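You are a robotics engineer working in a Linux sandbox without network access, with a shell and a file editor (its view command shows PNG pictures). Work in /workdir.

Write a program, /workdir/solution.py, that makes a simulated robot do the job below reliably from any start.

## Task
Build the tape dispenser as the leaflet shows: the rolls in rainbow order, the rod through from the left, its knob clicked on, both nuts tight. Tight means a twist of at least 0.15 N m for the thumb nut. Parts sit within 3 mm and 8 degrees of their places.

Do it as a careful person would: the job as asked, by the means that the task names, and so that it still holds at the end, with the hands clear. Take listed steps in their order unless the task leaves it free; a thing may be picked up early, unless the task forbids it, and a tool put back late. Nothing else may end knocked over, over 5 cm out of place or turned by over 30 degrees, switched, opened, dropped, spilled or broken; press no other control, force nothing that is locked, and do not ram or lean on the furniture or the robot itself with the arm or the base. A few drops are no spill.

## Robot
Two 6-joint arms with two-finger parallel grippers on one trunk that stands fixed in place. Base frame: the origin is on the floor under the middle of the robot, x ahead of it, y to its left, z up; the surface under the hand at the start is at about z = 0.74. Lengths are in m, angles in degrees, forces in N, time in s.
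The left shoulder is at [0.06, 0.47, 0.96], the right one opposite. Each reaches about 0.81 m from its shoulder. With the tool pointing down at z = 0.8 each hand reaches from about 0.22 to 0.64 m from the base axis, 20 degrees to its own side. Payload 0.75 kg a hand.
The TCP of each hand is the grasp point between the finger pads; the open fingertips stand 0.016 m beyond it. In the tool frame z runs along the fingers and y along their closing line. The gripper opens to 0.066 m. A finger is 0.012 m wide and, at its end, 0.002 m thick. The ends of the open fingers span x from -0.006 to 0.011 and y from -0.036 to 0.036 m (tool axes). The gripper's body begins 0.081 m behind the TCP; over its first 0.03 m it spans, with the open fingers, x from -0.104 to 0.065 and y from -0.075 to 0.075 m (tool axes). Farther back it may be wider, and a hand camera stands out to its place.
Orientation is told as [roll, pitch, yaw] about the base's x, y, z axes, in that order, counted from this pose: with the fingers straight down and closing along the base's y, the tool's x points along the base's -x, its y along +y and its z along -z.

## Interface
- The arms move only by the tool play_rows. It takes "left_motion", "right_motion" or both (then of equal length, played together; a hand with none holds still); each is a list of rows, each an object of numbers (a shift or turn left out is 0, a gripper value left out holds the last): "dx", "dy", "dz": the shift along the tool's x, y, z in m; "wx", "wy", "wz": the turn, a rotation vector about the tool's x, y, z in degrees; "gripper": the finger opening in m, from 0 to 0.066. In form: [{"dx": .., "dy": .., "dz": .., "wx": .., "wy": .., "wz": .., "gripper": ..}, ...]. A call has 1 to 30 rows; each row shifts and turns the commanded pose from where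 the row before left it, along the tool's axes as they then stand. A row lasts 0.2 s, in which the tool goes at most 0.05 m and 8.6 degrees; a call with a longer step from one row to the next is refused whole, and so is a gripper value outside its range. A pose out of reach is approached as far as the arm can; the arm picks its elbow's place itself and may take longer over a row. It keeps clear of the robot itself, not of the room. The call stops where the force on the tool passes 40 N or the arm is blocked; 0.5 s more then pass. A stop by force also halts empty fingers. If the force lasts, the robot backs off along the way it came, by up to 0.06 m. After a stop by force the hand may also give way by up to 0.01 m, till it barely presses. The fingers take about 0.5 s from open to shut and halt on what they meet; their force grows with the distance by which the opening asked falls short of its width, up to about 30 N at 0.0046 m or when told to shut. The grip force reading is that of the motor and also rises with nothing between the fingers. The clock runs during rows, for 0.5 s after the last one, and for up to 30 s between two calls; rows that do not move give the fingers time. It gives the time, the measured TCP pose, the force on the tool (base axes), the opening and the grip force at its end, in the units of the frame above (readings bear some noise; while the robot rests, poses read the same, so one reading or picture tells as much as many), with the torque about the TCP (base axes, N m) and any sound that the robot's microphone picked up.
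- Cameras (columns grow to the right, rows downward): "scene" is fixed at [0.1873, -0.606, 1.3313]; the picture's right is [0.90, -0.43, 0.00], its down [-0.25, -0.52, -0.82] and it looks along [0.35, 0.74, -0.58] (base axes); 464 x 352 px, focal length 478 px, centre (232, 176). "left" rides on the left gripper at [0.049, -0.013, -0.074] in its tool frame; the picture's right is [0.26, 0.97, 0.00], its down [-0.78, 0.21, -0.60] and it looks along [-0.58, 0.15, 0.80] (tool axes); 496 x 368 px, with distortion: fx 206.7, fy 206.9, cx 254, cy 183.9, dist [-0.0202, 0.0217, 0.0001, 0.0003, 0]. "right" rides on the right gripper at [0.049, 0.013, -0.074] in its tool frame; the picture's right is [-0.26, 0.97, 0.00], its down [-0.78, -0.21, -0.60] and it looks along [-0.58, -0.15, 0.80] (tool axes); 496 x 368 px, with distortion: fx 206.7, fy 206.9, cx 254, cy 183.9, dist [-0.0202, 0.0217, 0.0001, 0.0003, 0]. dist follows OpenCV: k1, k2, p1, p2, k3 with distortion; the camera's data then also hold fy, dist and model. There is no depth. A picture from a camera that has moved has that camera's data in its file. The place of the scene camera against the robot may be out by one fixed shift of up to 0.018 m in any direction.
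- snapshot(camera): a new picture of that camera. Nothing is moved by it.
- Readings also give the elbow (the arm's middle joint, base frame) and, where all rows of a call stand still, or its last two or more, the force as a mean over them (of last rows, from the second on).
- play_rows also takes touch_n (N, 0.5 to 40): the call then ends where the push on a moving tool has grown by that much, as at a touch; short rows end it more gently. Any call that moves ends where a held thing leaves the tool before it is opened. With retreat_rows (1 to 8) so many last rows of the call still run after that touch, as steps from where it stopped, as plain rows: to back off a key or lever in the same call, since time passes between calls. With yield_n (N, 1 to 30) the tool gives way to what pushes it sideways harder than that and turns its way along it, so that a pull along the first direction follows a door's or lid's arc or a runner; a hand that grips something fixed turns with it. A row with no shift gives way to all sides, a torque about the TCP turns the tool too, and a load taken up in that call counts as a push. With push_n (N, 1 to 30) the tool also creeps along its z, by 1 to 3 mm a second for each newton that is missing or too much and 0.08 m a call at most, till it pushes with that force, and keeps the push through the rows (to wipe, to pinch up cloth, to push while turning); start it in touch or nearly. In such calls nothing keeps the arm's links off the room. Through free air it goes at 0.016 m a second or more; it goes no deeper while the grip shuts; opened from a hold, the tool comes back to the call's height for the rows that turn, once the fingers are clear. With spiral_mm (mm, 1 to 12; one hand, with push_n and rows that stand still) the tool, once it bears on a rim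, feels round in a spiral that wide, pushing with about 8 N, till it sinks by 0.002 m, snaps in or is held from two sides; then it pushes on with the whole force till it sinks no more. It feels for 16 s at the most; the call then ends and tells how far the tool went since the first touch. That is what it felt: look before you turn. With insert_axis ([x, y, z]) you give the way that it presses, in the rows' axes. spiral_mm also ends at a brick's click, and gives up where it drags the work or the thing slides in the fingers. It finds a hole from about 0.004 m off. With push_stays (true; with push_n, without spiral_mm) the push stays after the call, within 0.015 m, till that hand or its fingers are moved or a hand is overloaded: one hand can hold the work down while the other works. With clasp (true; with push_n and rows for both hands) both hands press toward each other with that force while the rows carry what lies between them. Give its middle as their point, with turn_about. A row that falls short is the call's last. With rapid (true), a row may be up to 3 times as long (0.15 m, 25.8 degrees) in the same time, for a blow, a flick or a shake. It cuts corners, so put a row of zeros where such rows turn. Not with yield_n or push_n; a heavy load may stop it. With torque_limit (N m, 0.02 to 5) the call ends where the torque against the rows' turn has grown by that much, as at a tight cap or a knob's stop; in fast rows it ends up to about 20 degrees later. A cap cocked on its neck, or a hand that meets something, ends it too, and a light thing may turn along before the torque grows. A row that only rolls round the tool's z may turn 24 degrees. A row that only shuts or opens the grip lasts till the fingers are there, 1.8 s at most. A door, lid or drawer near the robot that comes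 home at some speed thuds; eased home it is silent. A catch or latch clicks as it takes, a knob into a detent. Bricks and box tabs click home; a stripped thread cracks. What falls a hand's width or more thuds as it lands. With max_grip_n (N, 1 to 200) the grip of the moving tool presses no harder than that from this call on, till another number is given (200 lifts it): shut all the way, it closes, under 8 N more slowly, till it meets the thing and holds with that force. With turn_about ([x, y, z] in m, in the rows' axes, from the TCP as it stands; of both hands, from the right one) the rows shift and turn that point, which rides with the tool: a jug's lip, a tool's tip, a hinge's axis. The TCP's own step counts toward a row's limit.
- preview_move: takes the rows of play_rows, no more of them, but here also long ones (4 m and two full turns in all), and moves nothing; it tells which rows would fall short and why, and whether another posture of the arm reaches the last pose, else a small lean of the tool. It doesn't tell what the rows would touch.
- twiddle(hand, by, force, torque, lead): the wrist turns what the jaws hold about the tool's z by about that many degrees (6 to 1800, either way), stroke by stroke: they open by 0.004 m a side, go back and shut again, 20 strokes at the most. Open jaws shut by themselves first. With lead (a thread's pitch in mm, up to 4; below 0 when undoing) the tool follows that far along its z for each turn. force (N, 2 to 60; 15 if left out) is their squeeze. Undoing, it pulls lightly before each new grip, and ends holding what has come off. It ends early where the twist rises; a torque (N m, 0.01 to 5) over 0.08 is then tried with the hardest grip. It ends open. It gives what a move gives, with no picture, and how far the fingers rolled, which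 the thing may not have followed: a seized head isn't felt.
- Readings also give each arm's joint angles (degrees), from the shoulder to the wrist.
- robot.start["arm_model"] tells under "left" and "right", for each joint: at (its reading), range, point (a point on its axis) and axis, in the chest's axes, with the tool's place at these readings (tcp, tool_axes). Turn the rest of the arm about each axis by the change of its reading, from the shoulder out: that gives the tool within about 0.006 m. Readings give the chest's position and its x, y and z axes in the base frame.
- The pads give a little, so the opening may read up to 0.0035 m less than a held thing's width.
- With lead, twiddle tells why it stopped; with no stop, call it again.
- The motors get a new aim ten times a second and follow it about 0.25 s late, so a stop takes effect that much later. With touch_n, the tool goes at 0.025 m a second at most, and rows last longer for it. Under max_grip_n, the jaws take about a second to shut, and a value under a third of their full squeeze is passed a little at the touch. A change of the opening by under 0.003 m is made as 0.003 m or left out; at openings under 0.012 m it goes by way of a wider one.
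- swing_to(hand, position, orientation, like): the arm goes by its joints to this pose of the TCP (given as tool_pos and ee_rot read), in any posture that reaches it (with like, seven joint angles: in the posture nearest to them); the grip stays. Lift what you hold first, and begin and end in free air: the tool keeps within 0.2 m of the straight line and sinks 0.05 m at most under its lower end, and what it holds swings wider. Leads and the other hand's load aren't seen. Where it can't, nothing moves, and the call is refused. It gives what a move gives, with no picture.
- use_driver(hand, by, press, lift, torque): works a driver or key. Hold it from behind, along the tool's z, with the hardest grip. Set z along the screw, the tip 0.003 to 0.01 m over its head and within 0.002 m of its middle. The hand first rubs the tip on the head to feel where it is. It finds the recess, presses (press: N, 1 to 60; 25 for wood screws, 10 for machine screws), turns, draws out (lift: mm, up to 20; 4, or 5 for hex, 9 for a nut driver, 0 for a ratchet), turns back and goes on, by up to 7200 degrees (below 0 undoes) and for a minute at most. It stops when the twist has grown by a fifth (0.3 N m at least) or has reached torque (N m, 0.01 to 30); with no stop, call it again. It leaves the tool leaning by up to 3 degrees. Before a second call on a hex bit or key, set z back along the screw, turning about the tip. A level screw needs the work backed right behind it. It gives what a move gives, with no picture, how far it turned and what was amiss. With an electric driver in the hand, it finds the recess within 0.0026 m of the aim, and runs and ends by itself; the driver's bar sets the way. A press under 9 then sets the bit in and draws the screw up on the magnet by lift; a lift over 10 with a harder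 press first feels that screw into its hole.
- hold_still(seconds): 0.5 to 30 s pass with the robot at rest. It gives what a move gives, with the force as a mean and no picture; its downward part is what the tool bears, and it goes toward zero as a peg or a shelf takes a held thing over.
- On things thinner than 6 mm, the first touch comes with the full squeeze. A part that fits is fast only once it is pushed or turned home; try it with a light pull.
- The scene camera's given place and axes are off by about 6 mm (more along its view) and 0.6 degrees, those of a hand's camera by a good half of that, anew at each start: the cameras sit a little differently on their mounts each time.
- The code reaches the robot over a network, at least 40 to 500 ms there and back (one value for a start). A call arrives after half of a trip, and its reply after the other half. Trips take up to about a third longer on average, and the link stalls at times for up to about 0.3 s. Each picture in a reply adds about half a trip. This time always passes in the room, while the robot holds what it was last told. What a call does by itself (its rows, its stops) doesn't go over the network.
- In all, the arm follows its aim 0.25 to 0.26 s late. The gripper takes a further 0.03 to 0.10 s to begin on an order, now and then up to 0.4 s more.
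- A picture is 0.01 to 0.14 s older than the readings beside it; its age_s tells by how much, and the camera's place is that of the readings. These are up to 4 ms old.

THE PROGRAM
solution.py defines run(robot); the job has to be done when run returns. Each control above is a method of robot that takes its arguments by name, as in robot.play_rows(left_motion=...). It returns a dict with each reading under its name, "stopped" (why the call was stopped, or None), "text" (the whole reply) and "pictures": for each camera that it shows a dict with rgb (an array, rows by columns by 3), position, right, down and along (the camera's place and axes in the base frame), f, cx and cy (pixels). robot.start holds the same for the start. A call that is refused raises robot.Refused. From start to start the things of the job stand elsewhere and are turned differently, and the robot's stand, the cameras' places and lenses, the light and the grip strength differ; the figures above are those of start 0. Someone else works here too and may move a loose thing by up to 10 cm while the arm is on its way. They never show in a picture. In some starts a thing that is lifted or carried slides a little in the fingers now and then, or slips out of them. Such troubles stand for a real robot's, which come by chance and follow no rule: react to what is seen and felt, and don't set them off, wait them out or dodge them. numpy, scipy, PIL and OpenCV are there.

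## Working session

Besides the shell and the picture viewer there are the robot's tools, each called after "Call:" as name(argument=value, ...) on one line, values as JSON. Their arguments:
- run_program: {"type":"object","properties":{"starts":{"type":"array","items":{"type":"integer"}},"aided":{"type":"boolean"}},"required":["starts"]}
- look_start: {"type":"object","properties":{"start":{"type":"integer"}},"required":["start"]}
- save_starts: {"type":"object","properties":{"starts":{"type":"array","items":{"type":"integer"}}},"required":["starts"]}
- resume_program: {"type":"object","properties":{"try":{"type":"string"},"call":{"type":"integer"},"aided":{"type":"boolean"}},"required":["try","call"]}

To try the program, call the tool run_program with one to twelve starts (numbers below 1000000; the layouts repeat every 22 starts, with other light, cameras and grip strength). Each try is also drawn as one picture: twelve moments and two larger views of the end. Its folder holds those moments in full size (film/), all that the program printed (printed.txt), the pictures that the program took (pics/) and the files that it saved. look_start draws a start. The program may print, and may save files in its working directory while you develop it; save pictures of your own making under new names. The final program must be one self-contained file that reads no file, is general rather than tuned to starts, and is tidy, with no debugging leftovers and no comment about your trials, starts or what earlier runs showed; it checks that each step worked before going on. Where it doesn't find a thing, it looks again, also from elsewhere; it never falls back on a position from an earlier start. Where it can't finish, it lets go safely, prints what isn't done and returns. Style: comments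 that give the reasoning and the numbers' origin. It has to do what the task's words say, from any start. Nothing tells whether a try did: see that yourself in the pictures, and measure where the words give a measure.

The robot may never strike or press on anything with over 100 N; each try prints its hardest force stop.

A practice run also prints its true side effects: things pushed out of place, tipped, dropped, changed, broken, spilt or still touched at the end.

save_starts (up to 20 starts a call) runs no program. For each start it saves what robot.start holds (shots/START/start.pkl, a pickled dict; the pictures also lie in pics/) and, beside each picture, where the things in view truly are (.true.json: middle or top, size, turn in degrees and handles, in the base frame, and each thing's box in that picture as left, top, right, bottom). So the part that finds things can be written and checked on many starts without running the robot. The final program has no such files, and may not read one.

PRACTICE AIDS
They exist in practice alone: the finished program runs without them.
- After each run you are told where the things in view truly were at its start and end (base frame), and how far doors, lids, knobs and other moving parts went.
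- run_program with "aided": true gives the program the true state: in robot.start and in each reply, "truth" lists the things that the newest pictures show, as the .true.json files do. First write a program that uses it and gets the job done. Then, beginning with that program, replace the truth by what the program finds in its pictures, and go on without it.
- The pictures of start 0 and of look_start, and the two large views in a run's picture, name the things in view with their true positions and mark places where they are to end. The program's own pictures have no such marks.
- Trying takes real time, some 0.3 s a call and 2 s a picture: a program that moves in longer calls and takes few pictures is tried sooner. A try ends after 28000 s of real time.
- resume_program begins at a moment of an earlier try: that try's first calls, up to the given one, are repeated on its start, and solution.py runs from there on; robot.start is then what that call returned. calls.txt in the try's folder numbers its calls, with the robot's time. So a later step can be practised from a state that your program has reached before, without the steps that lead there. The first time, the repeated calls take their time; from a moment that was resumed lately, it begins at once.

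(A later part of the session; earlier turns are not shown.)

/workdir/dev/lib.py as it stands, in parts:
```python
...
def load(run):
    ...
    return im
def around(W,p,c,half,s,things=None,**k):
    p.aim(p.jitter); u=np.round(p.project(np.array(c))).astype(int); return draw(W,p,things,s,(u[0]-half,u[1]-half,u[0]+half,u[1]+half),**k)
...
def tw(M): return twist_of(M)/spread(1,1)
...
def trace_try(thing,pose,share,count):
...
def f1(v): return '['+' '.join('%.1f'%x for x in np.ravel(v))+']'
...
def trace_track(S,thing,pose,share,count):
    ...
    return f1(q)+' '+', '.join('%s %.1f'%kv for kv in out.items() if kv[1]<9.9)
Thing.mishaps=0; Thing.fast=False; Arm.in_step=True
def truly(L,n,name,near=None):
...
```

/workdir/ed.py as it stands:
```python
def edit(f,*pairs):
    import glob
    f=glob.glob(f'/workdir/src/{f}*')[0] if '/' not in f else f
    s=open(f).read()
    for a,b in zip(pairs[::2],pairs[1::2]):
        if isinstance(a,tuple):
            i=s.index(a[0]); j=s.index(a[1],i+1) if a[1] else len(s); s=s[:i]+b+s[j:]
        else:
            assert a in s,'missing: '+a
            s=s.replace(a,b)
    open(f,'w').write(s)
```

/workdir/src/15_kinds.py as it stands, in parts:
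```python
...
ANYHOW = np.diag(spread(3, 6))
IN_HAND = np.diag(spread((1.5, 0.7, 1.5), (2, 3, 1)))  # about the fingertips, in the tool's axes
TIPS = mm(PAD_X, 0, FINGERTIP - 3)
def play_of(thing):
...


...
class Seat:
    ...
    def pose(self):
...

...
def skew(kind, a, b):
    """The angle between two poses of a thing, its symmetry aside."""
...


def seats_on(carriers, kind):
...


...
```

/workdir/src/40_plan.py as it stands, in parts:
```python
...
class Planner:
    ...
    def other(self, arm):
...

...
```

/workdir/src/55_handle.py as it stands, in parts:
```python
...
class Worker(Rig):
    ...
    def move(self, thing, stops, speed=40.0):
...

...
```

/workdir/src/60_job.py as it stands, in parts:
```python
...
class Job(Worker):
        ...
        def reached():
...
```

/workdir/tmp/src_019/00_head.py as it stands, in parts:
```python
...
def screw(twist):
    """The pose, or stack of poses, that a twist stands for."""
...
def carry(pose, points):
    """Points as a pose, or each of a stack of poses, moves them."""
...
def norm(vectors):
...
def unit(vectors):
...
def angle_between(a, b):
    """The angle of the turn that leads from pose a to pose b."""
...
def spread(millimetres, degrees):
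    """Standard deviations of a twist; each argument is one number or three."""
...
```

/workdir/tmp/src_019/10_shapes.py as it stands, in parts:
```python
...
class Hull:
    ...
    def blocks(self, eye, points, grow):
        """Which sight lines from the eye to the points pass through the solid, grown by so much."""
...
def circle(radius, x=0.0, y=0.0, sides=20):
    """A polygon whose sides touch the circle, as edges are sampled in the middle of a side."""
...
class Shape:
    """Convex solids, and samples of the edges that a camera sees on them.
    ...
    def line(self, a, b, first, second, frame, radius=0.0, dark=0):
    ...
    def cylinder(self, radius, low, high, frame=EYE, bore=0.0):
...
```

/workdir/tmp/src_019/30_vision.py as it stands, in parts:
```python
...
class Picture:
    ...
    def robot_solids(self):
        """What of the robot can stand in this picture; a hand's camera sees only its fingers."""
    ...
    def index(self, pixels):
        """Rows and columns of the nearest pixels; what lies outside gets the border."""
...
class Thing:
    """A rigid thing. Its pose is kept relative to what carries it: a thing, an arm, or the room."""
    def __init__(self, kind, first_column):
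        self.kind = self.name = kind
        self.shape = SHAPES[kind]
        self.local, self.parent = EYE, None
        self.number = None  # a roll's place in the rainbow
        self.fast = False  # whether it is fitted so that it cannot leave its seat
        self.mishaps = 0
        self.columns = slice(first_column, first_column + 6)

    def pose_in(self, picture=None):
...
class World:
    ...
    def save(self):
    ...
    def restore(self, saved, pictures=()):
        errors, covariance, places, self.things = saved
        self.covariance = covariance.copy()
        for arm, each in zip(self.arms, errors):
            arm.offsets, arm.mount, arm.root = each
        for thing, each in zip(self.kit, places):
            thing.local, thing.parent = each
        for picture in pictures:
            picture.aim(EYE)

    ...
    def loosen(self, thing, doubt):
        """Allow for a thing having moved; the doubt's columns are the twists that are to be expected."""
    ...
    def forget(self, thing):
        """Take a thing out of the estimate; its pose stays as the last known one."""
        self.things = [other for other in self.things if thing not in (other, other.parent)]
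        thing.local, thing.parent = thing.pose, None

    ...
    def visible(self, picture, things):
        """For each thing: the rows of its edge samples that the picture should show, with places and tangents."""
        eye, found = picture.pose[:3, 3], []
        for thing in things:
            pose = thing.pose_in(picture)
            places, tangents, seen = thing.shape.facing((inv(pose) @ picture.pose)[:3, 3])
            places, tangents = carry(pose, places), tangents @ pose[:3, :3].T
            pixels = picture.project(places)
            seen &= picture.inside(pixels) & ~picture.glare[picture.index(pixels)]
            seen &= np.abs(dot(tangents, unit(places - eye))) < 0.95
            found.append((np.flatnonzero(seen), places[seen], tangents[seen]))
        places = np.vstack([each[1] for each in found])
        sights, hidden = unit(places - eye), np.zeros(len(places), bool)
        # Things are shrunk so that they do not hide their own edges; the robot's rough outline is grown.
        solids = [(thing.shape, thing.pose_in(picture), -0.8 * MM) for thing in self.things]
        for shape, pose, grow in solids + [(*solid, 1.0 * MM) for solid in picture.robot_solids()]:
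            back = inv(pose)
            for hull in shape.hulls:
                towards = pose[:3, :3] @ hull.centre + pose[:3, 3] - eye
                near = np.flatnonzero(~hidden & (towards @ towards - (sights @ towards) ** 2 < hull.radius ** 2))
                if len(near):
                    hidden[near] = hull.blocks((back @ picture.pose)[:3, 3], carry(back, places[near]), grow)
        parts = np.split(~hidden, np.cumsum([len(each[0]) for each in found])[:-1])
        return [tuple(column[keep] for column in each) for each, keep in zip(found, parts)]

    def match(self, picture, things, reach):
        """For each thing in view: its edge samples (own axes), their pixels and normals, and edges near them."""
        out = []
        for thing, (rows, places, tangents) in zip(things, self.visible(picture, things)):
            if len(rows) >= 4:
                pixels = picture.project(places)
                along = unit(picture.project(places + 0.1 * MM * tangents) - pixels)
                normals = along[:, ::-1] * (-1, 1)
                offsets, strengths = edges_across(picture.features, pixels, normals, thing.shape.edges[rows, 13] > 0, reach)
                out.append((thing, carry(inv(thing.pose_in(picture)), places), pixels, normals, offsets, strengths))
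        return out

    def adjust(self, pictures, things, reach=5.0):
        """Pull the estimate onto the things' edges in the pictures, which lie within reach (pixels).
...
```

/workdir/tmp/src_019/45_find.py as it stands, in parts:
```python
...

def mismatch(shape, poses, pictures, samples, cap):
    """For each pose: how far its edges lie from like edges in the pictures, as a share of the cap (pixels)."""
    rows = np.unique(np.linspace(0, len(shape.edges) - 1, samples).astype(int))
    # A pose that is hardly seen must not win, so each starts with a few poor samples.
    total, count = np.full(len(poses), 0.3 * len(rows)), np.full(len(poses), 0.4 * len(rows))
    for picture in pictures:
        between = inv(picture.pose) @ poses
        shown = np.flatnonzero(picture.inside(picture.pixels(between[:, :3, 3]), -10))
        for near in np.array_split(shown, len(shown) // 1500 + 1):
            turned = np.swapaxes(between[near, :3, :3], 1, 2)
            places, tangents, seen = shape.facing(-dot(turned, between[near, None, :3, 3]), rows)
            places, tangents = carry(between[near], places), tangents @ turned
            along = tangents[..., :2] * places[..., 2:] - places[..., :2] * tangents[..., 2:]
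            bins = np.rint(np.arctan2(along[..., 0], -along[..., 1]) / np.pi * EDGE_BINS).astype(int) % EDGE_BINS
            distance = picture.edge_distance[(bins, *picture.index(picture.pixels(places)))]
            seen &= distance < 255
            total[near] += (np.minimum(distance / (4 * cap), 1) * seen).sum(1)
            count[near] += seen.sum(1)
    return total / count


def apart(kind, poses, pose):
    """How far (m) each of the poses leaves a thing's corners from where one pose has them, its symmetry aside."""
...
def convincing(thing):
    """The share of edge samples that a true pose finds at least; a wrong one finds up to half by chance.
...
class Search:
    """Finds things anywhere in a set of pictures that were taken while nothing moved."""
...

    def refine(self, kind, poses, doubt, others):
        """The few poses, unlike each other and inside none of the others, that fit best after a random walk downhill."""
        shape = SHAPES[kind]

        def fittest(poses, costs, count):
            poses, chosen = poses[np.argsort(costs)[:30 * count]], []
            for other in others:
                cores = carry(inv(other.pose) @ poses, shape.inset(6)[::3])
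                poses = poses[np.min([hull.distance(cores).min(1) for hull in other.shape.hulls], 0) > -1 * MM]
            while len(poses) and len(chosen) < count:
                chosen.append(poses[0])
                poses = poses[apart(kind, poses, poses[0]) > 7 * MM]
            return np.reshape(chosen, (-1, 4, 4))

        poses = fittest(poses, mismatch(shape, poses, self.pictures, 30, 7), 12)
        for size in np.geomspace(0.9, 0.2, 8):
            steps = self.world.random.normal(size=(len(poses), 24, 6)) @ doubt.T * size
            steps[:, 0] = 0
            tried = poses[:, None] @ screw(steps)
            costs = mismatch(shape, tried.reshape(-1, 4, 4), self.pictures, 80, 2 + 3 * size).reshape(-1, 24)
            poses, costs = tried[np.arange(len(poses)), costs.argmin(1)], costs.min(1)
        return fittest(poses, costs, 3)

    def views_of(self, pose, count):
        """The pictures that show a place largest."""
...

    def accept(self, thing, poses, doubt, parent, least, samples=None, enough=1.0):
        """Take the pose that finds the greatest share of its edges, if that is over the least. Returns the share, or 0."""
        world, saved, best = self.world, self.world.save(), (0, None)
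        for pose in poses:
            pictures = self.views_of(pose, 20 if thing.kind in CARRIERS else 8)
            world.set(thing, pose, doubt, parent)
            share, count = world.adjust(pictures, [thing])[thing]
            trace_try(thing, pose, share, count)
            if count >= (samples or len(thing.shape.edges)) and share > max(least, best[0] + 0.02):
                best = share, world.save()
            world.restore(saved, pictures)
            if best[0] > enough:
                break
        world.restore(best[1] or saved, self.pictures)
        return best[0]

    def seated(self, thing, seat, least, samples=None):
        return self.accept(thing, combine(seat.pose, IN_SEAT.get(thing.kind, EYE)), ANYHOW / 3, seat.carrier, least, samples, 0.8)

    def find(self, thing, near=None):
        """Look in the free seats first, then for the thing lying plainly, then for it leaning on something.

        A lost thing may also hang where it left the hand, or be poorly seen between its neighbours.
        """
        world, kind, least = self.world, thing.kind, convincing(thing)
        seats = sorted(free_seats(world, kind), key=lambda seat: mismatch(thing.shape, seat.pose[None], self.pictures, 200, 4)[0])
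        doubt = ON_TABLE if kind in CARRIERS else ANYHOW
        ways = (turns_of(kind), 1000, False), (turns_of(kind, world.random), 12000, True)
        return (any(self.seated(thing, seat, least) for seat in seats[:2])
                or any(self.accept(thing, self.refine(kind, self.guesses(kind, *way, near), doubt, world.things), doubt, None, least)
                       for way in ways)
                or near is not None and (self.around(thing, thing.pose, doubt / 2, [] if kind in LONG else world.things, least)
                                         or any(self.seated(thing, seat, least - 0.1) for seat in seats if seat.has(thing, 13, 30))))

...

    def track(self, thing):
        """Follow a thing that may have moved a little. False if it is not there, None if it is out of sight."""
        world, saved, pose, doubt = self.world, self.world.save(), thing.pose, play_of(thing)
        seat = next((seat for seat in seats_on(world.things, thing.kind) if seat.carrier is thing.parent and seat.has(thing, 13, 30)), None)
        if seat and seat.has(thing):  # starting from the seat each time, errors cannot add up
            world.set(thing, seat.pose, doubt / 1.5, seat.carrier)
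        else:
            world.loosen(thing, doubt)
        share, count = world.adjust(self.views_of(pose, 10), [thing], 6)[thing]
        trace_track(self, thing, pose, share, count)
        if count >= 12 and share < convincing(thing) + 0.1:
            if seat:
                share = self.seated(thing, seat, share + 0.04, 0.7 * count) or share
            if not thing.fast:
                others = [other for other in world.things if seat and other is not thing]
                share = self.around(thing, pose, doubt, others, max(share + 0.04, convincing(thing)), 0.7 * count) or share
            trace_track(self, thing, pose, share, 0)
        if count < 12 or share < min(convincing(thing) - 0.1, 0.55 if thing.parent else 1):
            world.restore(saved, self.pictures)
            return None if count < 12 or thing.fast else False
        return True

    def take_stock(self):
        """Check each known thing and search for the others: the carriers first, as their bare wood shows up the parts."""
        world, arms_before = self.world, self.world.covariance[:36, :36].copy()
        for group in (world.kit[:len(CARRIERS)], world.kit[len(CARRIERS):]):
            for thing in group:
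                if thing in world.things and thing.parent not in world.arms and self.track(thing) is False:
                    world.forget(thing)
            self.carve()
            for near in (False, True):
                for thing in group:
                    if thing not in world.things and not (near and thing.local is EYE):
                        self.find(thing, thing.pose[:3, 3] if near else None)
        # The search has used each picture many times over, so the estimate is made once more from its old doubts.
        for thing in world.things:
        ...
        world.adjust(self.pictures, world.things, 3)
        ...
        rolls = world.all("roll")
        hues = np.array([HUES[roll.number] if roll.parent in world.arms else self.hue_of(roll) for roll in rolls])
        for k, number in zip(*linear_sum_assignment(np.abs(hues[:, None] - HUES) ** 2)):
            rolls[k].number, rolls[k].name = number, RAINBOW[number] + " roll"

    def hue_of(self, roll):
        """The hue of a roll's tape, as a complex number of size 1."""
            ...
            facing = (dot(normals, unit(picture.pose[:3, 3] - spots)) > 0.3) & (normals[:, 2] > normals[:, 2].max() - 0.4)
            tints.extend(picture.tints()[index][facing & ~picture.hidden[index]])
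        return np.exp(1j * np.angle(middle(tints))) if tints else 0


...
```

```bash
cd /workdir && cat > tmp/e3.py <<'EOF'
import sys; sys.path.insert(0,'/workdir')
from ed import edit
edit('60','STROKE[-1], 8, torque_limit=0.2','STROKE[-1], 8 if height > 1.5 else 4, torque_limit=0.2','+ 34, HIGHEST','+ 45, HIGHEST')
EOF
python tmp/e3.py
cat > tmp/tb.py <<'EOF'
"""tracker benchmark on the looks of a run: tb.py RUN step part"""
import sys; sys.path.insert(0,'/workdir/dev')
import lib
from lib import *
import collections
lib.trace_track=lambda *a:None
run,step,part=sys.argv[1],int(sys.argv[2]),int(sys.argv[3])
F=sorted(glob.glob(f'/workdir/runs/{run}_*/looks/look*.pkl'))[3::step]+sorted(glob.glob(f'/workdir/runs/{run}_*/looks/low*.pkl'))
out=[]
for i,f in enumerate(F):
    if i%2!=part: continue
    r=f.split('/')[3]; n=int(f[-8:-4]); W,P,T=pickle.load(open(f,'rb'))
    for p in P: p.rgb=cv2.imread(f'/workdir/runs/{r}/looks/{p.i}.png')[:,:,::-1].copy()
    saved=W.save(); R=np.random.default_rng(i)
    for t in T:
        for size in (0,1,2.5):
            W.restore(saved,P); pose=t.pose; t.local=t.local@screw(play_of(t)@R.normal(size=6)*size*(0.6 if t.kind in CARRIERS else 1)); d0=apart(t.kind,t.pose[None],pose)[0]/MM
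            c=time.process_time(); ok=Search(W,P).track(t); 
            out.append((r,n,'low' in f,t.kind,'held' if t.parent in W.arms else '',size,ok,norm(t.pose[:3,3]-pose[:3,3])/MM,skew(t.kind,pose,t.pose),time.process_time()-c))
pickle.dump(out,open(f'/workdir/tmp/tb{part}.pkl','wb'))
EOF
cat > tmp/tb2.py <<'EOF'
import pickle,collections,sys,numpy as np
O=sum((pickle.load(open(f'/workdir/tmp/tb{k}.pkl','rb')) for k in(0,1)),[])
G=collections.defaultdict(lambda:np.zeros((3,4),int))
for r,n,low,kind,held,size,ok,d,a,c in O:
    if not low: G[(kind if kind in('base','rod','knob','nut','roll','bar') else 'plate' if kind in('divider','end plate') else 'rack')+' '+held][(0,1,2.5).index(size),3 if ok is None else 2 if not ok else int(d>2.5 or a>5)]+=1
for k in sorted(G): print('%-11s'%k,'   '.join('%3d %2d %2d %2d'%tuple(x) for x in G[k]))
print('good/wrong/lost/unseen',sum(G.values()).tolist(),'cpu %.2f'%np.mean([o[-1] for o in O]))
if sys.argv[1:]: print(' | '.join('%s:%d%s %s %s %.0f,%.0f'%(r[9:],n,'L'*low,kind[:5],str(ok)[0],d,a) for r,n,low,kind,held,size,ok,d,a,c in sorted(O,key=lambda o:o[:2]) if size==0 and(low or ok is False or d>2.5 or a>5)))
EOF
cat > tb <<'EOF'
#!/bin/bash
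export OMP_NUM_THREADS=1 OPENBLAS_NUM_THREADS=1
python tmp/tb.py $1 $2 0 & python tmp/tb.py $1 $2 1; wait; python tmp/tb2.py $3
EOF
chmod +x tb; ls runs/019_*/looks/look*.pkl | wc -l; time ./tb 019 5 v
```

```text
1467
bar           2  0  0  0     2  0  0  0     2  0  0  0
bar held     13  0  0  0     8  5  0  0     6  6  1  0
base        250  0  1  2   231  1 19  2   200  2 49  2
knob          4  2  0  0     3  3  0  0     4  2  0  0
knob held     4  1  0  0     4  1  0  0     2  3  0  0
nut          16  0  0  0    10  5  1  0     6 10  0  0
nut held      3  0  0  0     3  0  0  0     1  1  1  0
plate        20  0  0  0    20  0  0  0    18  2  0  0
plate held   70  0  0  0    56 14  0  0    32 31  7  0
rack         30  0  0  0    30  0  0  0    28  2  0  0
rod           3  0  0  1     3  0  0  1     2  1  0  1
rod held     38  0  0  0    25 12  1  0    10 14 14  0
roll         87  0  0  3    84  3  0  3    81  3  2  4
roll held    72  2  0  0    60 13  1  0    46 20  8  0
good/wrong/lost/unseen [[612, 5, 1, 6], [539, 57, 22, 6], [438, 97, 82, 7]] cpu 0.14
23:97L roll T 5,25 | 23:394L divid T 1,3 | 23:508L base F 0,0 | 23:525L base F 0,0 | 23:778L roll N 0,0 | 23:782L rod T 4,1 | 25:169L roll T 0,1 | 25:174L roll T 6,24 | 25:214L roll T 2,1 | 25:223L roll T 27,2 | 25:253L roll T 27,5 | 25:376L roll T 4,22 | 25:510L divid T 0,1 | 25:515L divid T 2,5 | 25:556L divid T 2,4 | 25:588L divid T 2,4 | 26:138L roll T 2,7 | 26:740 knob T 2,26 | 26:811L knob T 5,11 | 26:834 knob T 8,2 | 26:848L knob N 0,0 | 26:852L roll N 0,0 | 26:1057 base F 0,0 | 26:1120L base T 1,0 | 26:1184L base F 0,0 | 27:325L divid T 1,5 | 27:574L roll N 0,0 | 27:696L base T 2,1 | 27:758L base T 2,1 | 27:827L base F 0,0 | 27:889L base T 0,1 | 27:959L base T 3,2 | 28:562L base T 9,3 | 28:593L rod T 12,9 | 28:826L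 knob T 1,0 | 28:863L knob N 0,0 | 28:867L roll N 0,0 | 28:1112L base T 1,0 | 30:71L roll T 7,4 | 30:88L roll T 5,7 | 30:228L roll T 4,2 | 30:257L roll T 5,20 | 30:268L roll T 5,1 | 30:525L base F 0,0 | 30:532L base F 0,0 | 30:841L base N 0,0 | 30:843L base N 0,0 | 30:849L base N 0,0 | 30:851L base N 0,0 | 30:857L base N 0,0 | 30:859L base N 0,0 | 30:865L base N 0,0 | 30:867L base N 0,0 | 30:873L base N 0,0 | 30:875L base N 0,0 | 30:881L base F 0,0 | 32:159 roll T 25,1 | 36:698L base T 4,0 | 36:703L base T 4,0 | 36:711L base T 6,0 | 36:719L base T 5,0 | 36:813L base T 0,0 | 36:847L rod F 0,0 | 36:878L rod T 21,18 | 36:885L rod F 0,0 | 37:99L roll F 0,0 | 37:458L roll T 4,11 | 37:538 roll T 24,0 | 37:1039 knob T 1,21 | 37:1041L knob T 2,26 | 37:1083L roll N 0,0 | 37:1097L bar T 4,12 | 38:225L roll T 4,2 | 38:559L divid T 2,5 | 38:934L base T 2,0 | 39:222L roll T 1,3 | 39:572L rod N 0,0 | 39:611L roll N 0,0 | 39:1233L base T 2,0 | 39:1301L base F 0,0 | 40:642L base T 4,0 | 40:646L roll N 0,0 | 40:752L nut T 5,11 | 40:816L nut T 11,8 | 40:957L nut F 0,0
real	2m44.374s
user	5m9.007s
sys	0m2.078s
```

```bash
cd /workdir && cat > tmp/e4.py <<'EOF'
import sys; sys.path.insert(0,'/workdir')
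from ed import edit
edit('15','IN_HAND =','RIDING = np.diag(spread(0.6, 1))\nIN_HAND =')
edit('30',
"        self.number = None  # a roll's place in the rainbow","        self.hue = self.number = None  # a roll's colour, and its place in the rainbow",
'        thing.local, thing.parent = thing.pose, None','        thing.local, thing.parent, thing.hue = thing.pose, None, None',
('        places = np.vstack([each[1] for each in found])','    def match'),'''        hidden = self.screened(picture, np.vstack([each[1] for each in found]))
        parts = np.split(~hidden, np.cumsum([len(each[0]) for each in found])[:-1])
        return [tuple(column[keep] for column in each) for each, keep in zip(found, parts)]

    def screened(self, picture, places):
        """Which of some points lie behind a known thing or the robot."""
        eye = picture.pose[:3, 3]
        sights, hidden = unit(places - eye), np.zeros(len(places), bool)
        # Things are shrunk so that they do not hide their own edges; the robot's rough outline is grown.
        solids = [(thing.shape, thing.pose_in(picture), -0.8 * MM) for thing in self.things]
        for shape, pose, grow in solids + [(*solid, 1.0 * MM) for solid in picture.robot_solids()]:
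            back = inv(pose)
            for hull in shape.hulls:
                towards = pose[:3, :3] @ hull.centre + pose[:3, 3] - eye
                near = np.flatnonzero(~hidden & (towards @ towards - (sights @ towards) ** 2 < hull.radius ** 2))
                if len(near):
                    hidden[near] = hull.blocks((back @ picture.pose)[:3, 3], carry(back, places[near]), grow)
        return hidden

''')
edit('45',
('def mismatch','    # A pose that is hardly'),'''def mismatch(shape, poses, pictures, samples, cap, plain=None):
    """For each pose: how far its edges lie from like edges in the pictures, as a share of the cap (pixels).

    plain lists for each picture the edge samples that nothing hides, where that is known.
    """
    plain = plain or [np.arange(len(shape.edges))] * len(pictures)
    rows = np.unique(np.concatenate([[0], *plain]))
    rows = np.unique(rows[np.linspace(0, len(rows) - 1, samples).astype(int)])
''',
'    for picture in pictures:\n        between','    for picture, unhidden in zip(pictures, plain):\n        between',
'seen &= distance < 255','seen &= (distance < 255) & np.isin(rows, unhidden)',
'def refine(self, kind, poses, doubt, others):','def refine(self, kind, poses, doubt, others, plain=None):',
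'self.pictures, 30, 7), 12)','self.pictures, 30, 7, plain), 12)',
'2 + 3 * size)','2 + 3 * size, plain)',
('    def accept','    def seated'),'''    def fit(self, thing, pictures, reach=5):
        """Pull a thing onto its edges, helped by what rides on it. Returns the share of samples that found an edge, and their number."""
        world = self.world
        riders = {rider: rider.local for rider in world.things if rider.parent is thing}
        for rider in riders:
            world.set(rider, rider.pose, RIDING, thing)
        shares, counts = np.transpose(list(world.adjust(pictures, [thing, *riders], reach).values()))
        for rider, local in riders.items():  # most are seen too poorly to be moved for good
            world.set(rider, thing.pose @ local, RIDING, thing)
        return max(shares @ counts / max(counts.sum(), 1), shares[0] * (counts[0] > 60)), counts.sum()

    def accept(self, thing, poses, doubt, parent, least, samples=None, enough=1.0):
        """Take the pose whose share of edges found is most over its least, if any is. Returns the share, or 0."""
        world, saved, best = self.world, self.world.save(), (-0.02, 0, None)
        for pose, needed in zip(poses, np.broadcast_to(least, len(poses))):
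            pictures = self.views_of(pose, 20 if thing.kind in CARRIERS else 8)
            world.set(thing, pose, doubt, parent)
            share, count = self.fit(thing, pictures)
            trace_try(thing, pose, share, count)
            if count >= (samples or len(thing.shape.edges)) and share - needed > best[0] + 0.02:
                best = share - needed, share, world.save()
            world.restore(saved, pictures)
            if best[1] > enough:
                break
        world.restore(best[2] or saved, self.pictures)
        return best[1]

''',
'self.around(thing, thing.pose, doubt / 2, [] if kind in LONG else world.things, least)','self.around(thing, thing.pose, doubt / 2, [] if kind in LONG else world.things)',
('    def around','    def track'),'''    def around(self, thing, pose, doubt, others, rival=0.0, samples=None):
        """Search up to four times as far round a pose as the thing is expected to move.

        The farther off a find is, the more clearly it has to beat the share that a rival fit has reached.
        """
        plain = [self.world.visible(picture, [thing])[0][0] for picture in self.pictures] if samples else None
        steps = self.world.random.normal(size=(1500, 6)) @ doubt.T * np.linspace(1, 4, 1500)[:, None]
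        poses = self.refine(thing.kind, pose @ screw(steps), doubt, others, plain)
        margins = np.minimum(0.02 + 0.01 * apart(thing.kind, poses, pose) / MM, 0.25)
        return self.accept(thing, poses, doubt, thing.parent, np.maximum(rival + margins, convincing(thing)), samples)

''',
'share, count = world.adjust(self.views_of(pose, 10), [thing], 6)[thing]','share, count = self.fit(thing, self.views_of(pose, 10), 6)',
('                others = [other for other in world.things if seat','            trace_track(self, thing, pose, share, 0)'),
'''                others = [other for other in world.things if other is not thing and (other.kind == thing.kind or seat and thing.kind == "roll")]
                share = self.around(thing, pose, doubt, others, share, 0.7 * count) or share
''',
('        hues = np.array([HUES','        for k, number'),'''        for roll in rolls:
            if roll.hue is None or roll.parent not in (world.kit[0], *world.arms):  # in these, little of it shows
                roll.hue = self.hue_of(roll)
        hues = np.array([roll.hue for roll in rolls])
''',
'[facing & ~picture.hidden[index]])','[facing & ~picture.hidden[index] & ~self.world.screened(picture, spots)])')
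edit('/workdir/dev/lib.py','Thing.mishaps=0;','Thing.mishaps=0; Thing.hue=None;')
EOF
python tmp/e4.py; time ./tb 019 5 v
```

```text
bar           2  0  0  0     2  0  0  0     2  0  0  0
bar held     13  0  0  0    13  0  0  0     7  5  1  0
base        251  0  0  2   246  1  4  2   238  0 13  2
knob          5  1  0  0     4  2  0  0     2  4  0  0
knob held     5  0  0  0     4  1  0  0     0  5  0  0
nut          16  0  0  0    11  4  1  0     6 10  0  0
nut held      3  0  0  0     3  0  0  0     2  0  1  0
plate        19  1  0  0    19  1  0  0    18  2  0  0
plate held   70  0  0  0    56 13  1  0    38 26  6  0
rack         30  0  0  0    30  0  0  0    30  0  0  0
rod           3  0  0  1     3  0  0  1     3  0  0  1
rod held     38  0  0  0    28  9  1  0    21 11  6  0
roll         87  0  0  3    84  3  0  3    80  4  2  4
roll held    74  0  0  0    65  8  1  0    52 11 11  0
good/wrong/lost/unseen [[616, 2, 0, 6], [568, 42, 8, 6], [499, 78, 40, 7]] cpu 0.15
23:97L roll T 5,25 | 23:394L divid T 1,3 | 23:508L base T 0,0 | 23:525L base T 1,0 | 23:778L roll N 0,0 | 23:782L rod T 4,1 | 25:169L roll T 1,5 | 25:174L roll T 6,22 | 25:214L roll T 2,1 | 25:223L roll F 0,0 | 25:253L roll F 0,0 | 25:376L roll T 4,22 | 25:510L divid T 1,1 | 25:515L divid T 2,5 | 25:556L divid T 2,4 | 25:588L divid T 2,4 | 26:138L roll T 2,7 | 26:349 divid T 2,5 | 26:740 knob T 2,21 | 26:811L knob T 5,10 | 26:848L knob N 0,0 | 26:852L roll N 0,0 | 26:1120L base T 0,0 | 26:1184L base F 0,0 | 27:325L divid T 1,5 | 27:574L roll N 0,0 | 27:696L base T 1,1 | 27:758L base T 1,1 | 27:827L base F 0,0 | 27:889L base T 0,1 | 27:959L base T 2,2 | 28:562L base T 9,4 | 28:593L rod F 0,0 | 28:826L knob T 1,0 | 28:863L knob N 0,0 | 28:867L roll N 0,0 | 28:1112L base T 2,0 | 30:71L roll T 7,5 | 30:88L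 roll T 1,5 | 30:228L roll T 4,1 | 30:257L roll T 5,20 | 30:268L roll T 5,0 | 30:525L base F 0,0 | 30:532L base T 42,0 | 30:841L base N 0,0 | 30:843L base N 0,0 | 30:849L base N 0,0 | 30:851L base N 0,0 | 30:857L base N 0,0 | 30:859L base N 0,0 | 30:865L base N 0,0 | 30:867L base N 0,0 | 30:873L base N 0,0 | 30:875L base N 0,0 | 30:881L base F 0,0 | 36:698L base T 4,0 | 36:703L base T 4,0 | 36:711L base T 6,1 | 36:719L base T 5,0 | 36:813L base T 1,0 | 36:847L rod F 0,0 | 36:878L rod F 0,0 | 36:885L rod F 0,0 | 37:99L roll F 0,0 | 37:458L roll T 4,11 | 37:1041L knob T 2,26 | 37:1083L roll N 0,0 | 37:1097L bar T 5,10 | 38:225L roll T 4,2 | 38:559L divid T 2,5 | 38:934L base T 2,0 | 39:222L roll T 4,5 | 39:572L rod N 0,0 | 39:611L roll N 0,0 | 39:1233L base F 0,0 | 39:1301L base T 1,0 | 40:642L base T 3,0 | 40:646L roll N 0,0 | 40:752L nut T 5,3 | 40:816L nut T 4,3 | 40:957L nut T 16,19
real	2m58.407s
user	5m31.226s
sys	0m0.463s
```

```bash
cd /workdir && python - <<'EOF'
from ed import edit
edit('/workdir/tmp/tb.py','lib.trace_track=lambda *a:None','SH=[]; lib.trace_track=lambda S,t,p,s,c:SH.append((s,c))',
'ok=Search(W,P).track(t); ','SH.clear(); ok=Search(W,P).track(t); ',
'time.process_time()-c))','(time.process_time()-c,list(SH),len(P),d0)))',
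'    for t in T:\n','    for t in T:\n        if os.environ.get("H") and not(t.parent in W.arms or t.kind in("nut","knob")): continue\n')
edit('/workdir/tmp/tb2.py','o[-1] for','o[-1][0] for','if sys.argv[1:]: print',
'''if sys.argv[1:]==['w']:
    T={(r,n,kind):c[1][0][0] for r,n,low,kind,held,size,ok,d,a,c in O if size==0}
    print(' | '.join('%s:%d %s%d %.0f,%.0f %.0f/%.0f/%.0f'%(r[9:],n,kind[:3],c[2],d,a,100*c[1][0][0],100*c[1][-1][0],100*T[r,n,kind]) for r,n,low,kind,held,size,ok,d,a,c in sorted(O,key=lambda o:(o[3],o[:2])) if size==1 and not low and ok and(d>2.5 or a>5)))
elif sys.argv[1:]: print''')
EOF
H=1 ./tb 019 5 w | tail -1
```

```text
23:444 div2 2,6 85/85/91 | 26:435 div2 2,6 84/84/85 | 28:390 div2 1,6 93/93/92 | 30:413 div2 1,6 75/85/80 | 36:306 div2 3,4 62/62/82 | 36:370 div2 3,6 69/87/79 | 36:553 div2 3,5 84/84/89 | 37:738 div2 4,5 87/87/89 | 37:793 div2 3,5 100/100/97 | 38:542 div2 1,5 45/96/95 | 38:770 div2 4,5 88/88/88 | 39:338 div2 7,3 54/81/91 | 39:369 div2 3,4 82/82/97 | 40:251 div2 3,3 92/92/92 | 40:362 div2 4,3 72/82/89 | 23:567 end2 5,15 65/93/88 | 23:644 end2 3,5 88/88/96 | 23:741 kno1 3,3 75/75/90 | 37:1039 kno1 8,7 47/79/79 | 40:506 kno1 7,11 50/100/96 | 26:975 nut1 2,5 58/58/76 | 26:1057 nut1 3,2 79/79/89 | 27:744 nut1 3,5 54/84/87 | 39:650 nut1 3,2 87/87/100 | 39:1081 nut1 1,5 82/82/87 | 40:900 nut1 10,1 58/77/74 | 26:648 rod2 3,2 70/70/72 | 27:521 rod2 7,4 82/82/93 | 28:695 rod2 3,0 74/74/95 | 30:841 rod1 4,3 89/89/84 | 30:859 rod1 3,1 57/57/100 | 36:801 rod2 9,6 54/72/70 | 37:1019 rod2 5,4 76/76/85 | 38:1000 rod2 3,2 78/78/76 | 39:495 rod2 3,2 92/92/93 | 39:523 rod2 8,4 78/78/91 | 40:485 rod2 4,3 83/83/91 | 23:169 rol2 3,2 82/82/91 | 25:169 rol2 26,7 49/78/59 | 39:226 rol2 9,7 50/83/85 | 40:117 rol2 5,4 84/84/93 | 40:199 rol2 1,7 76/76/86
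```

```bash
cd /workdir && cat > tmp/ih.py <<'EOF'
import sys; sys.path.insert(0,'/workdir/dev')
from lib import *
import collections
D=collections.defaultdict(list); A=collections.defaultdict(list)
for d in sorted(glob.glob(f'/workdir/runs/{sys.argv[1]}_*')):
    prev={}
    for f in sorted(glob.glob(d+'/looks/look*.pkl')):
        W,P,T=pickle.load(open(f,'rb')); now={}
        for t in T:
            if t.parent in W.arms:
                k=t.columns.start; now[k]=t.local; kind='plate' if t.kind in PLATES else t.kind
                if abs(t.local[1,0])>.9:
                    kind+='F'; M=inv(t.local)@TIPS; s=np.sign(t.local[1,0]); A[kind+str(int(k in prev))].append((M[0,3]/MM*s,t.local[2,0]/DEG*s,t.local[0,0]/DEG*s))
                if k in prev and angle_between(prev[k],t.local)<30:
                    D[kind].append(tw(inv(TIPS)@t.local@inv(prev[k])@TIPS))
        prev=now
for k,v in D.items(): print(k,len(v),*[f1(np.percentile(np.abs(v),p,0)) for p in(68,95,99)])
for k,v in A.items(): print(k,len(v),*[f1(np.percentile(np.abs(v),p,0)) for p in(68,95,99)])
EOF
python tmp/ih.py 019
```

```text
roll 218 [0.2 0.1 0.3 0.3 0.6 0.2] [0.5 0.4 1.0 1.7 2.0 0.8] [25.6 1.1 5.7 19.0 4.1 3.0]
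rollF 55 [0.2 0.1 0.4 0.7 0.2 0.4] [0.7 0.3 0.9 1.6 0.6 0.8] [1.7 0.5 2.0 2.0 1.2 1.4]
plateF 173 [0.2 0.1 0.3 0.4 0.4 0.2] [0.5 0.2 0.8 1.0 1.1 0.4] [1.3 0.4 1.8 2.1 2.3 1.5]
plate 36 [0.2 0.1 0.2 0.4 0.5 0.2] [0.7 0.2 0.9 0.7 1.5 0.5] [2.6 0.3 2.8 1.0 1.6 1.4]
rod 181 [0.1 0.1 0.3 0.1 1.0 0.1] [0.4 0.3 0.9 0.6 2.0 0.3] [6.6 0.8 4.6 3.3 4.2 1.8]
bar 54 [0.3 0.1 0.2 0.4 1.0 0.2] [0.6 0.2 0.5 0.8 3.4 0.5] [1.0 0.4 0.8 1.2 3.8 1.4]
nutF 1 [0.2 0.0 0.2 0.2 0.8 0.0] [0.2 0.0 0.2 0.2 0.8 0.0] [0.2 0.0 0.2 0.2 0.8 0.0]
knob 3 [0.3 0.7 0.7 5.5 0.6 2.9] [0.6 1.7 1.7 13.7 0.9 7.1] [0.7 1.8 1.8 14.9 1.0 7.7]
nut 6 [0.1 0.1 0.3 0.4 1.0 0.0] [0.2 0.1 0.5 0.5 1.2 0.1] [0.2 0.1 0.5 0.5 1.3 0.1]
rollF0 26 [0.4 1.4 0.5] [1.0 12.0 0.9] [1.2 12.4 1.2]
rollF1 55 [0.6 2.3 0.7] [1.1 11.7 1.7] [1.4 12.0 2.8]
plateF0 72 [0.3 0.4 0.2] [0.6 0.9 0.5] [0.7 1.3 0.7]
plateF1 173 [0.5 0.6 0.5] [0.8 2.5 0.9] [0.9 3.0 2.0]
nutF0 1 [0.2 0.0 0.0] [0.2 0.0 0.0] [0.2 0.0 0.0]
nutF1 1 [0.2 0.3 0.0] [0.2 0.3 0.0] [0.2 0.3 0.0]
```

```bash
cd /workdir && cat v | head -20; ./v 019_start26 35 740 811 019_start37:1039 019_start40:506
```

```text
#!/usr/bin/env python3
# v run half_mm n... : overlays of looks -> tmp/a.png
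import sys; sys.path.insert(0,'/workdir/dev')
from lib import *
ims=[]; run=sys.argv[1]; h=float(sys.argv[2])
for n in sys.argv[3:]:
    if ':' in n: run,n=n.split(':')
    W,P,T=get_look('start'+run if '_' not in run else run,n)
    for p in P: ims.append(zoomed(W,p,T[-1].pose_in(p)[:3,3],h,380,things=T) if h else draw(W,p,T,1.25))
montage(ims,min(len(ims),4 if h else 3),'/workdir/tmp/a.png')
```

View /workdir/tmp/a.png

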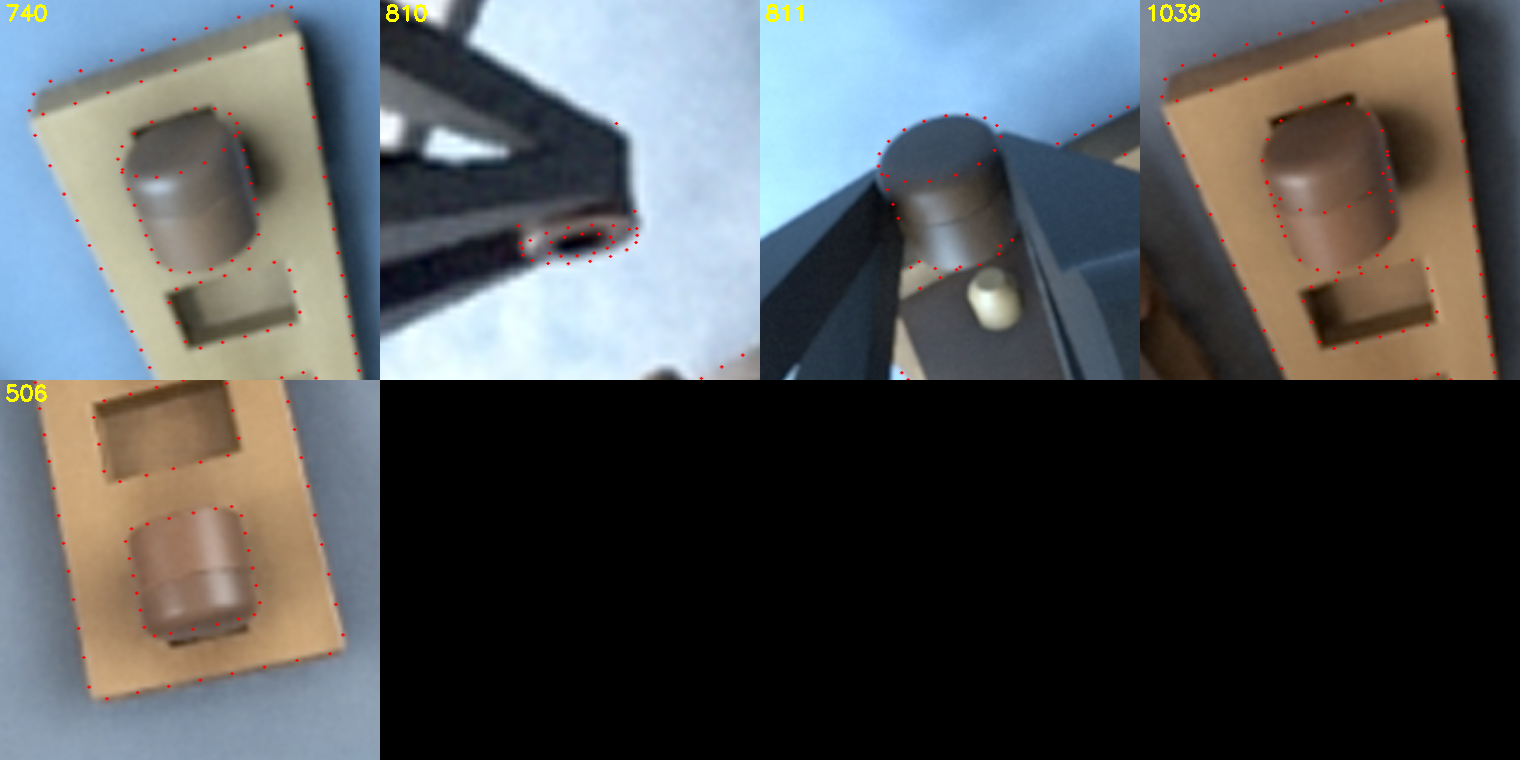

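```bash
cd /workdir && sed -n '/^class Shape/,/    def inset/p' src/10_shapes.py | grep -v '^$' | head -90
```

```text
class Shape:
    """Convex solids, and samples of the edges that a camera sees on them.
    An edge sample is a row of: place (3), tangent (3), the normals of the two faces that meet
    there (3 + 3), the radius if it is the outline of a round side (else 0), and 1 if it is the rim
    of a recess, which is darker than the face around it.
    """
    def __init__(self, step=5.0):
        self.hulls = []
        self.edges = np.zeros((0, 14))
        self.step = step
    def line(self, a, b, first, second, frame, radius=0.0, dark=0):
        a, b = np.asarray(a, float), np.asarray(b, float)
        count = max(1, round(norm(b - a) / self.step))
        places = carry(frame, (a + np.outer((np.arange(count) + 0.5) / count, b - a)) * MM)
        rest = np.r_[(np.array([unit(b - a), first, second]) @ frame[:3, :3].T).ravel(), radius * MM, dark]
        self.edges = np.vstack([self.edges, np.c_[places, np.tile(rest, (count, 1))]])
    def solid(self, corners, frame=EYE, spacing=5.0):
        self.hulls.append(Hull(carry(frame, np.array(corners, float) * MM) / MM, spacing))
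        return self
    def rim(self, outline, z, up, frame=EYE, inner=False, dark=0):
        """The edge around a face at height z that looks up (+1) or down (-1), or around a hole in it."""
        for a, b in zip(outline, np.roll(outline, -1, 0)):
            side = up * Z if inner else unit(np.cross(np.r_[b - a, 0], Z))
            self.line(np.r_[a, z], np.r_[b, z], up * Z, side, frame, dark=dark)
        return self
    def prism(self, outline, low, high, frame=EYE):
        self.rim(outline, low, -1, frame).rim(outline, high, 1, frame)
        sides = unit(np.cross(np.c_[np.roll(outline, -1, 0) - outline, np.zeros(len(outline))], Z))
        for corner, before, after in zip(outline, np.roll(sides, 1, 0), sides):
            if before @ after < 0.5:
                self.line(np.r_[corner, low], np.r_[corner, high], before, after, frame)
        return self.solid([(*corner, z) for corner in outline for z in (low, high)], frame)
    def cylinder(self, radius, low, high, frame=EYE, bore=0.0):
        for z, up in ((low, -1), (high, 1)):
            self.rim(circle(radius, sides=int(np.clip(radius * 1.5, 8, 24))), z, up, frame)
            if bore:
                self.rim(circle(bore, sides=int(np.clip(bore * 1.5, 8, 24))), z, up, frame, inner=True)
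            self.line(low * Z, high * Z, 0 * Z, 0 * Z, frame, radius=up * radius)
        return self.solid([(*corner, z) for corner in circle(radius * 0.99, sides=12) for z in (low, high)], frame)
    def inset(self, millimetres):
```

```bash
cd /workdir && cat > tmp/kn.py <<'EOF'
import sys; sys.path.insert(0,'/workdir/dev')
import lib
from lib import *
C=[]
for f in sorted(glob.glob('/workdir/runs/01[89]_*/looks/look*.pkl')):
    W,P,T=pickle.load(open(f,'rb'))
    if T[-1].kind=='knob':
        for p in P: p.rgb=cv2.imread(f.rsplit('/',1)[0]+f'/{p.i}.png')[:,:,::-1].copy()
        C.append((W,P,T[-1],W.save()))
print(len(C))
def shape(r,r0,x0,r1,x1,xs):
    s=Shape(3).rim(circle(r0,sides=16),x0,-1,ALONG_X).rim(circle(r1,sides=16),x1,1,ALONG_X).rim(circle(r,sides=16),xs,0,ALONG_X).rim(circle(6.3,sides=12),x0,-1,ALONG_X,inner=True)
    for up in(-1,1): s.line(-8.5*Z,8*Z,0*Z,0*Z,ALONG_X,radius=up*r)
    s.hulls=Shape(3).cylinder(10.6,-9.5,9.3,ALONG_X).hulls; return s
def score(p):
    S=shape(*p); o=[]
    for W,P,t,sv in C:
        W.restore(sv,P); t.shape=S
        seat=[s for s in seats_on(W.things,'knob') if s.carrier is t.parent and s.has(t,8,40)]
        if seat: W.set(t,seat[0].pose,ANYHOW/3,t.parent)
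        else: W.loosen(t,play_of(t))
        sh,n=W.adjust(P,[t],4)[t]
        if n>12:
            m=np.concatenate([np.abs(x[4]).min(1) for q in P for x in W.match(q,[t],2.5)])
            o.append((np.minimum(m,1.2).mean(),sh,*(tw(inv(seat[0].pose)@t.pose) if seat and t.parent.kind!='base' else [np.nan]*6)))
    return np.array(o)
p=np.array([10.9,10.6,-9.7,10.3,9.4,2]); b=score(p)[:,0].mean(); print(b)
for it in range(3):
    for k in range(6):
        for d in(-.25,.25):
            q=p+d*np.eye(6)[k]; s=score(q)[:,0].mean()
            if s<b: p,b=q,s; break
    o=score(p); print(p,'%.3f'%b,f1(np.percentile(o[:,1],(0,10,50))*100),f1(np.nanmean(o[:,2:],0)),f1(np.nanstd(o[:,2:],0)))
EOF
python tmp/kn.py
```

```text
47
0.5515241105372037
[10.90 10.85 -9.70 10.30  9.40  1.75] 0.549 [24.4 71.9 83.3] [-0.3 -0.0 0.2 0.0 -0.1 -0.2] [0.2 0.1 0.2 0.0 0.3 0.2]
[10.90 10.85 -9.70 10.05  9.65  1.50] 0.535 [24.4 68.0 83.3] [-0.3 0.0 0.2 0.0 -0.0 -0.1] [0.1 0.1 0.1 0.0 0.2 0.2]
[10.90 10.85 -9.70 10.05  9.65  1.50] 0.535 [24.4 68.0 83.3] [-0.3 0.0 0.2 0.0 -0.0 -0.1] [0.1 0.1 0.1 0.0 0.2 0.2]
```

```bash
cd /workdir && python - <<'EOF'
from ed import edit
edit('10','frame=EYE, bore=0.0):\n        for z, up in ((low, -1), (high, 1)):\n            self.rim(circle(radius, sides',
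'frame=EYE, bore=0.0, rounded=0.0):\n        for z, up, inset in ((low, -1, 0), (high, 1, rounded)):\n            self.rim(circle(radius - inset, sides',
'''Shape(3).cylinder(10.8, -9.7, 9.7, ALONG_X).rim(circle(6.3, sides=12), -9.7, -1, ALONG_X, inner=True),''',
'''(Shape(3).cylinder(10.9, -9.7, 9.6, ALONG_X, rounded=0.8).rim(circle(10.9, sides=16), 1.6, 0, ALONG_X)  # a seam
             .rim(circle(6.3, sides=12), -9.7, -1, ALONG_X, inner=True)),''')
edit('45','''        margins = np.minimum(0.02 + 0.01 * apart(thing.kind, poses, pose) / MM, 0.25)
''','''        margins = np.array([min(0.02 + 0.01 * norm((found - pose)[:3, 3]) / MM + 0.01 * skew(thing.kind, found, pose), 0.3) for found in poses])
''')
EOF
cat tmp/f.py | head -30; (OMP_NUM_THREADS=1 python tmp/f.py 0 1 2 3 4 5 6 7 8 9 10 > tmp/o1.txt & OMP_NUM_THREADS=1 python tmp/f.py 11 12 13 14 15 16 17 18 19 20 21 > tmp/o2.txt; wait); cut -c1-150 tmp/o1.txt tmp/o2.txt
```

```text
import sys; sys.path.insert(0,'/workdir/dev')
import lib
from lib import *
sys.path.insert(0,'/workdir'); from truth import truth
if not os.environ.get('V'): lib.trace=lambda *a:None
for s in map(int,sys.argv[1:]):
    W0,P=pickle.load(open(glob.glob(f'runs/01[234]_start{s}/survey.pkl')[0],'rb')); t0=time.time(); P=P[1:]
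    W=World(pickle.load(open(f'shots/{s}/start.pkl','rb'))); W.arms=W0.arms
    C=W.covariance[:36,:36].copy()
    W.tie(P); S=Search(W,P); S.carve(); miss=[]
    for t in W.kit:
        t1=time.time(); ok=S.find(t); lib.trace(t.name,ok,'%.1f'%(time.time()-t1))
        if not ok: miss.append(t.name)
        if t.kind=='rest': S.carve()
    for t in W.things: W.set(t,t.pose,ON_TABLE if t.kind in CARRIERS else ANYHOW,t.parent)
    W.covariance[:36,:36]=C; r=W.adjust(P,W.things,3); W.clutter=S.clutter()
    rolls=[t for t in W.things if t.kind=='roll']; hues=np.array([S.hue_of(t) for t in rolls])
    for i,j in zip(*linear_sum_assignment(np.abs(hues[:,None]-HUES)**2)): rolls[i].name=RAINBOW[j]+' roll'; rolls[i].number=j
    E=[]
    for T in truth(s):
        c=[t.pose[:3,3]+(.027*Z if t.kind=='base' else 0) for t in W.things if t.kind==KIND[T['name']]]
        if c: e=np.array(c)-T['centre']; E.append(e[norm(e).argmin()]/MM); norm(e).min()>.02 and print('  off',T['name'],T['centre'],file=sys.stderr)
    E=np.array(E); m=np.median(E,0)
    print(s,'%.0fs'%(time.time()-t0),'miss',miss,'gauge',m.round(1),'worst %.1f'%norm(E-m).max(),'low',[(t.name,round(float(v[0]),2)) for t,v in r.items() if v[0]<.7],'hues',np.sort(np.angle(hues,1)).astype(int),flush=True)
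    for p in P:
        for k in('features','edge_distance','hidden'): p.__dict__.pop(k,None)
    pickle.dump((W,P),open(f'tmp/f{s}.pkl','wb'))
0 21s miss [] gauge [ 2.70 -2.00 -0.00] worst 3.3 low [] hues [-140  -92    2   27   57  124]
1 17s miss [] gauge [-1.40  1.80  0.30] worst 4.0 low [] hues [-141  -90    2   23   59  127]
2 21s miss [] gauge [-2.40  3.90 -0.00] worst 3.3 low [] hues [-141  -76    4   26   56  111]
3 19s miss [] gauge [ 1.30  4.20  0.00] worst 3.7 low [] hues [-140 -103    0   25   58  141]
4 20s miss [] gauge [ 0.50 -0.70 -0.00] worst 3.8 low [] hues [-140  -87    4   27   58  117]
5 23s miss [] gauge [-3.80  2.70  0.10] worst 3.4 low [] hues [-140  -95    2   23   59  127]
6 17s miss [] gauge [-1.00  4.50  0.10] worst 3.4 low [] hues [-141  -89    3   28   59  123]
7 25s miss [] gauge [ 9.20 -3.70  0.50] worst 4.2 low [] hues [-142 -106   -1   24   60  146]
8 29s miss ['nut'] gauge [ 1.60  3.20  0.20] worst 3.7 low [] hues [-144  -83    4   25   55  122]
9 18s miss [] gauge [-0.40  2.40  0.00] worst 3.7 low [] hues [-146  -89    2   25   64  126]
10 18s miss [] gauge [ 3.80 -3.90 -0.10] worst 3.3 low [] hues [-140  -83    2   22   56  109]
11 17s miss [] gauge [ 4.30  0.80  0.00] worst 3.3 low [] hues [-142  -93    2   23   59  125]
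12 20s miss [] gauge [-0.60 -1.40  0.10] worst 3.6 low [] hues [-141  -88    3   22   57  122]
13 21s miss [] gauge [-2.40  1.90  0.10] worst 3.4 low [] hues [-141  -99    2   25   57  137]
14 23s miss [] gauge [ 0.30  2.30  0.10] worst 3.7 low [] hues [-139  -82    3   23   50  116]
15 18s miss [] gauge [11.40 -5.30  0.10] worst 3.9 low [] hues [-140  -82    3   21   57  116]
16 20s miss [] gauge [ 1.40 -0.70 -0.00] worst 3.5 low [] hues [-142  -95    2   23   59  127]
17 20s miss [] gauge [ 2.20  1.90  0.00] worst 4.0 low [] hues [-140  -80    4   23   54  113]
18 18s miss [] gauge [ 2.10  0.60  0.20] worst 3.4 low [] hues [-142  -85    4   24   58  122]
19 19s miss [] gauge [-1.80  2.50  0.00] worst 3.4 low [] hues [-141  -91    1   27   60  126]
20 20s miss [] gauge [ 0.40  1.60  0.00] worst 3.4 low [] hues [-142  -88    3   24   57  123]
21 20s miss [] gauge [ 5.00 -5.90  0.20] worst 3.7 low [] hues [-142  -95    2   26   60  136]
```

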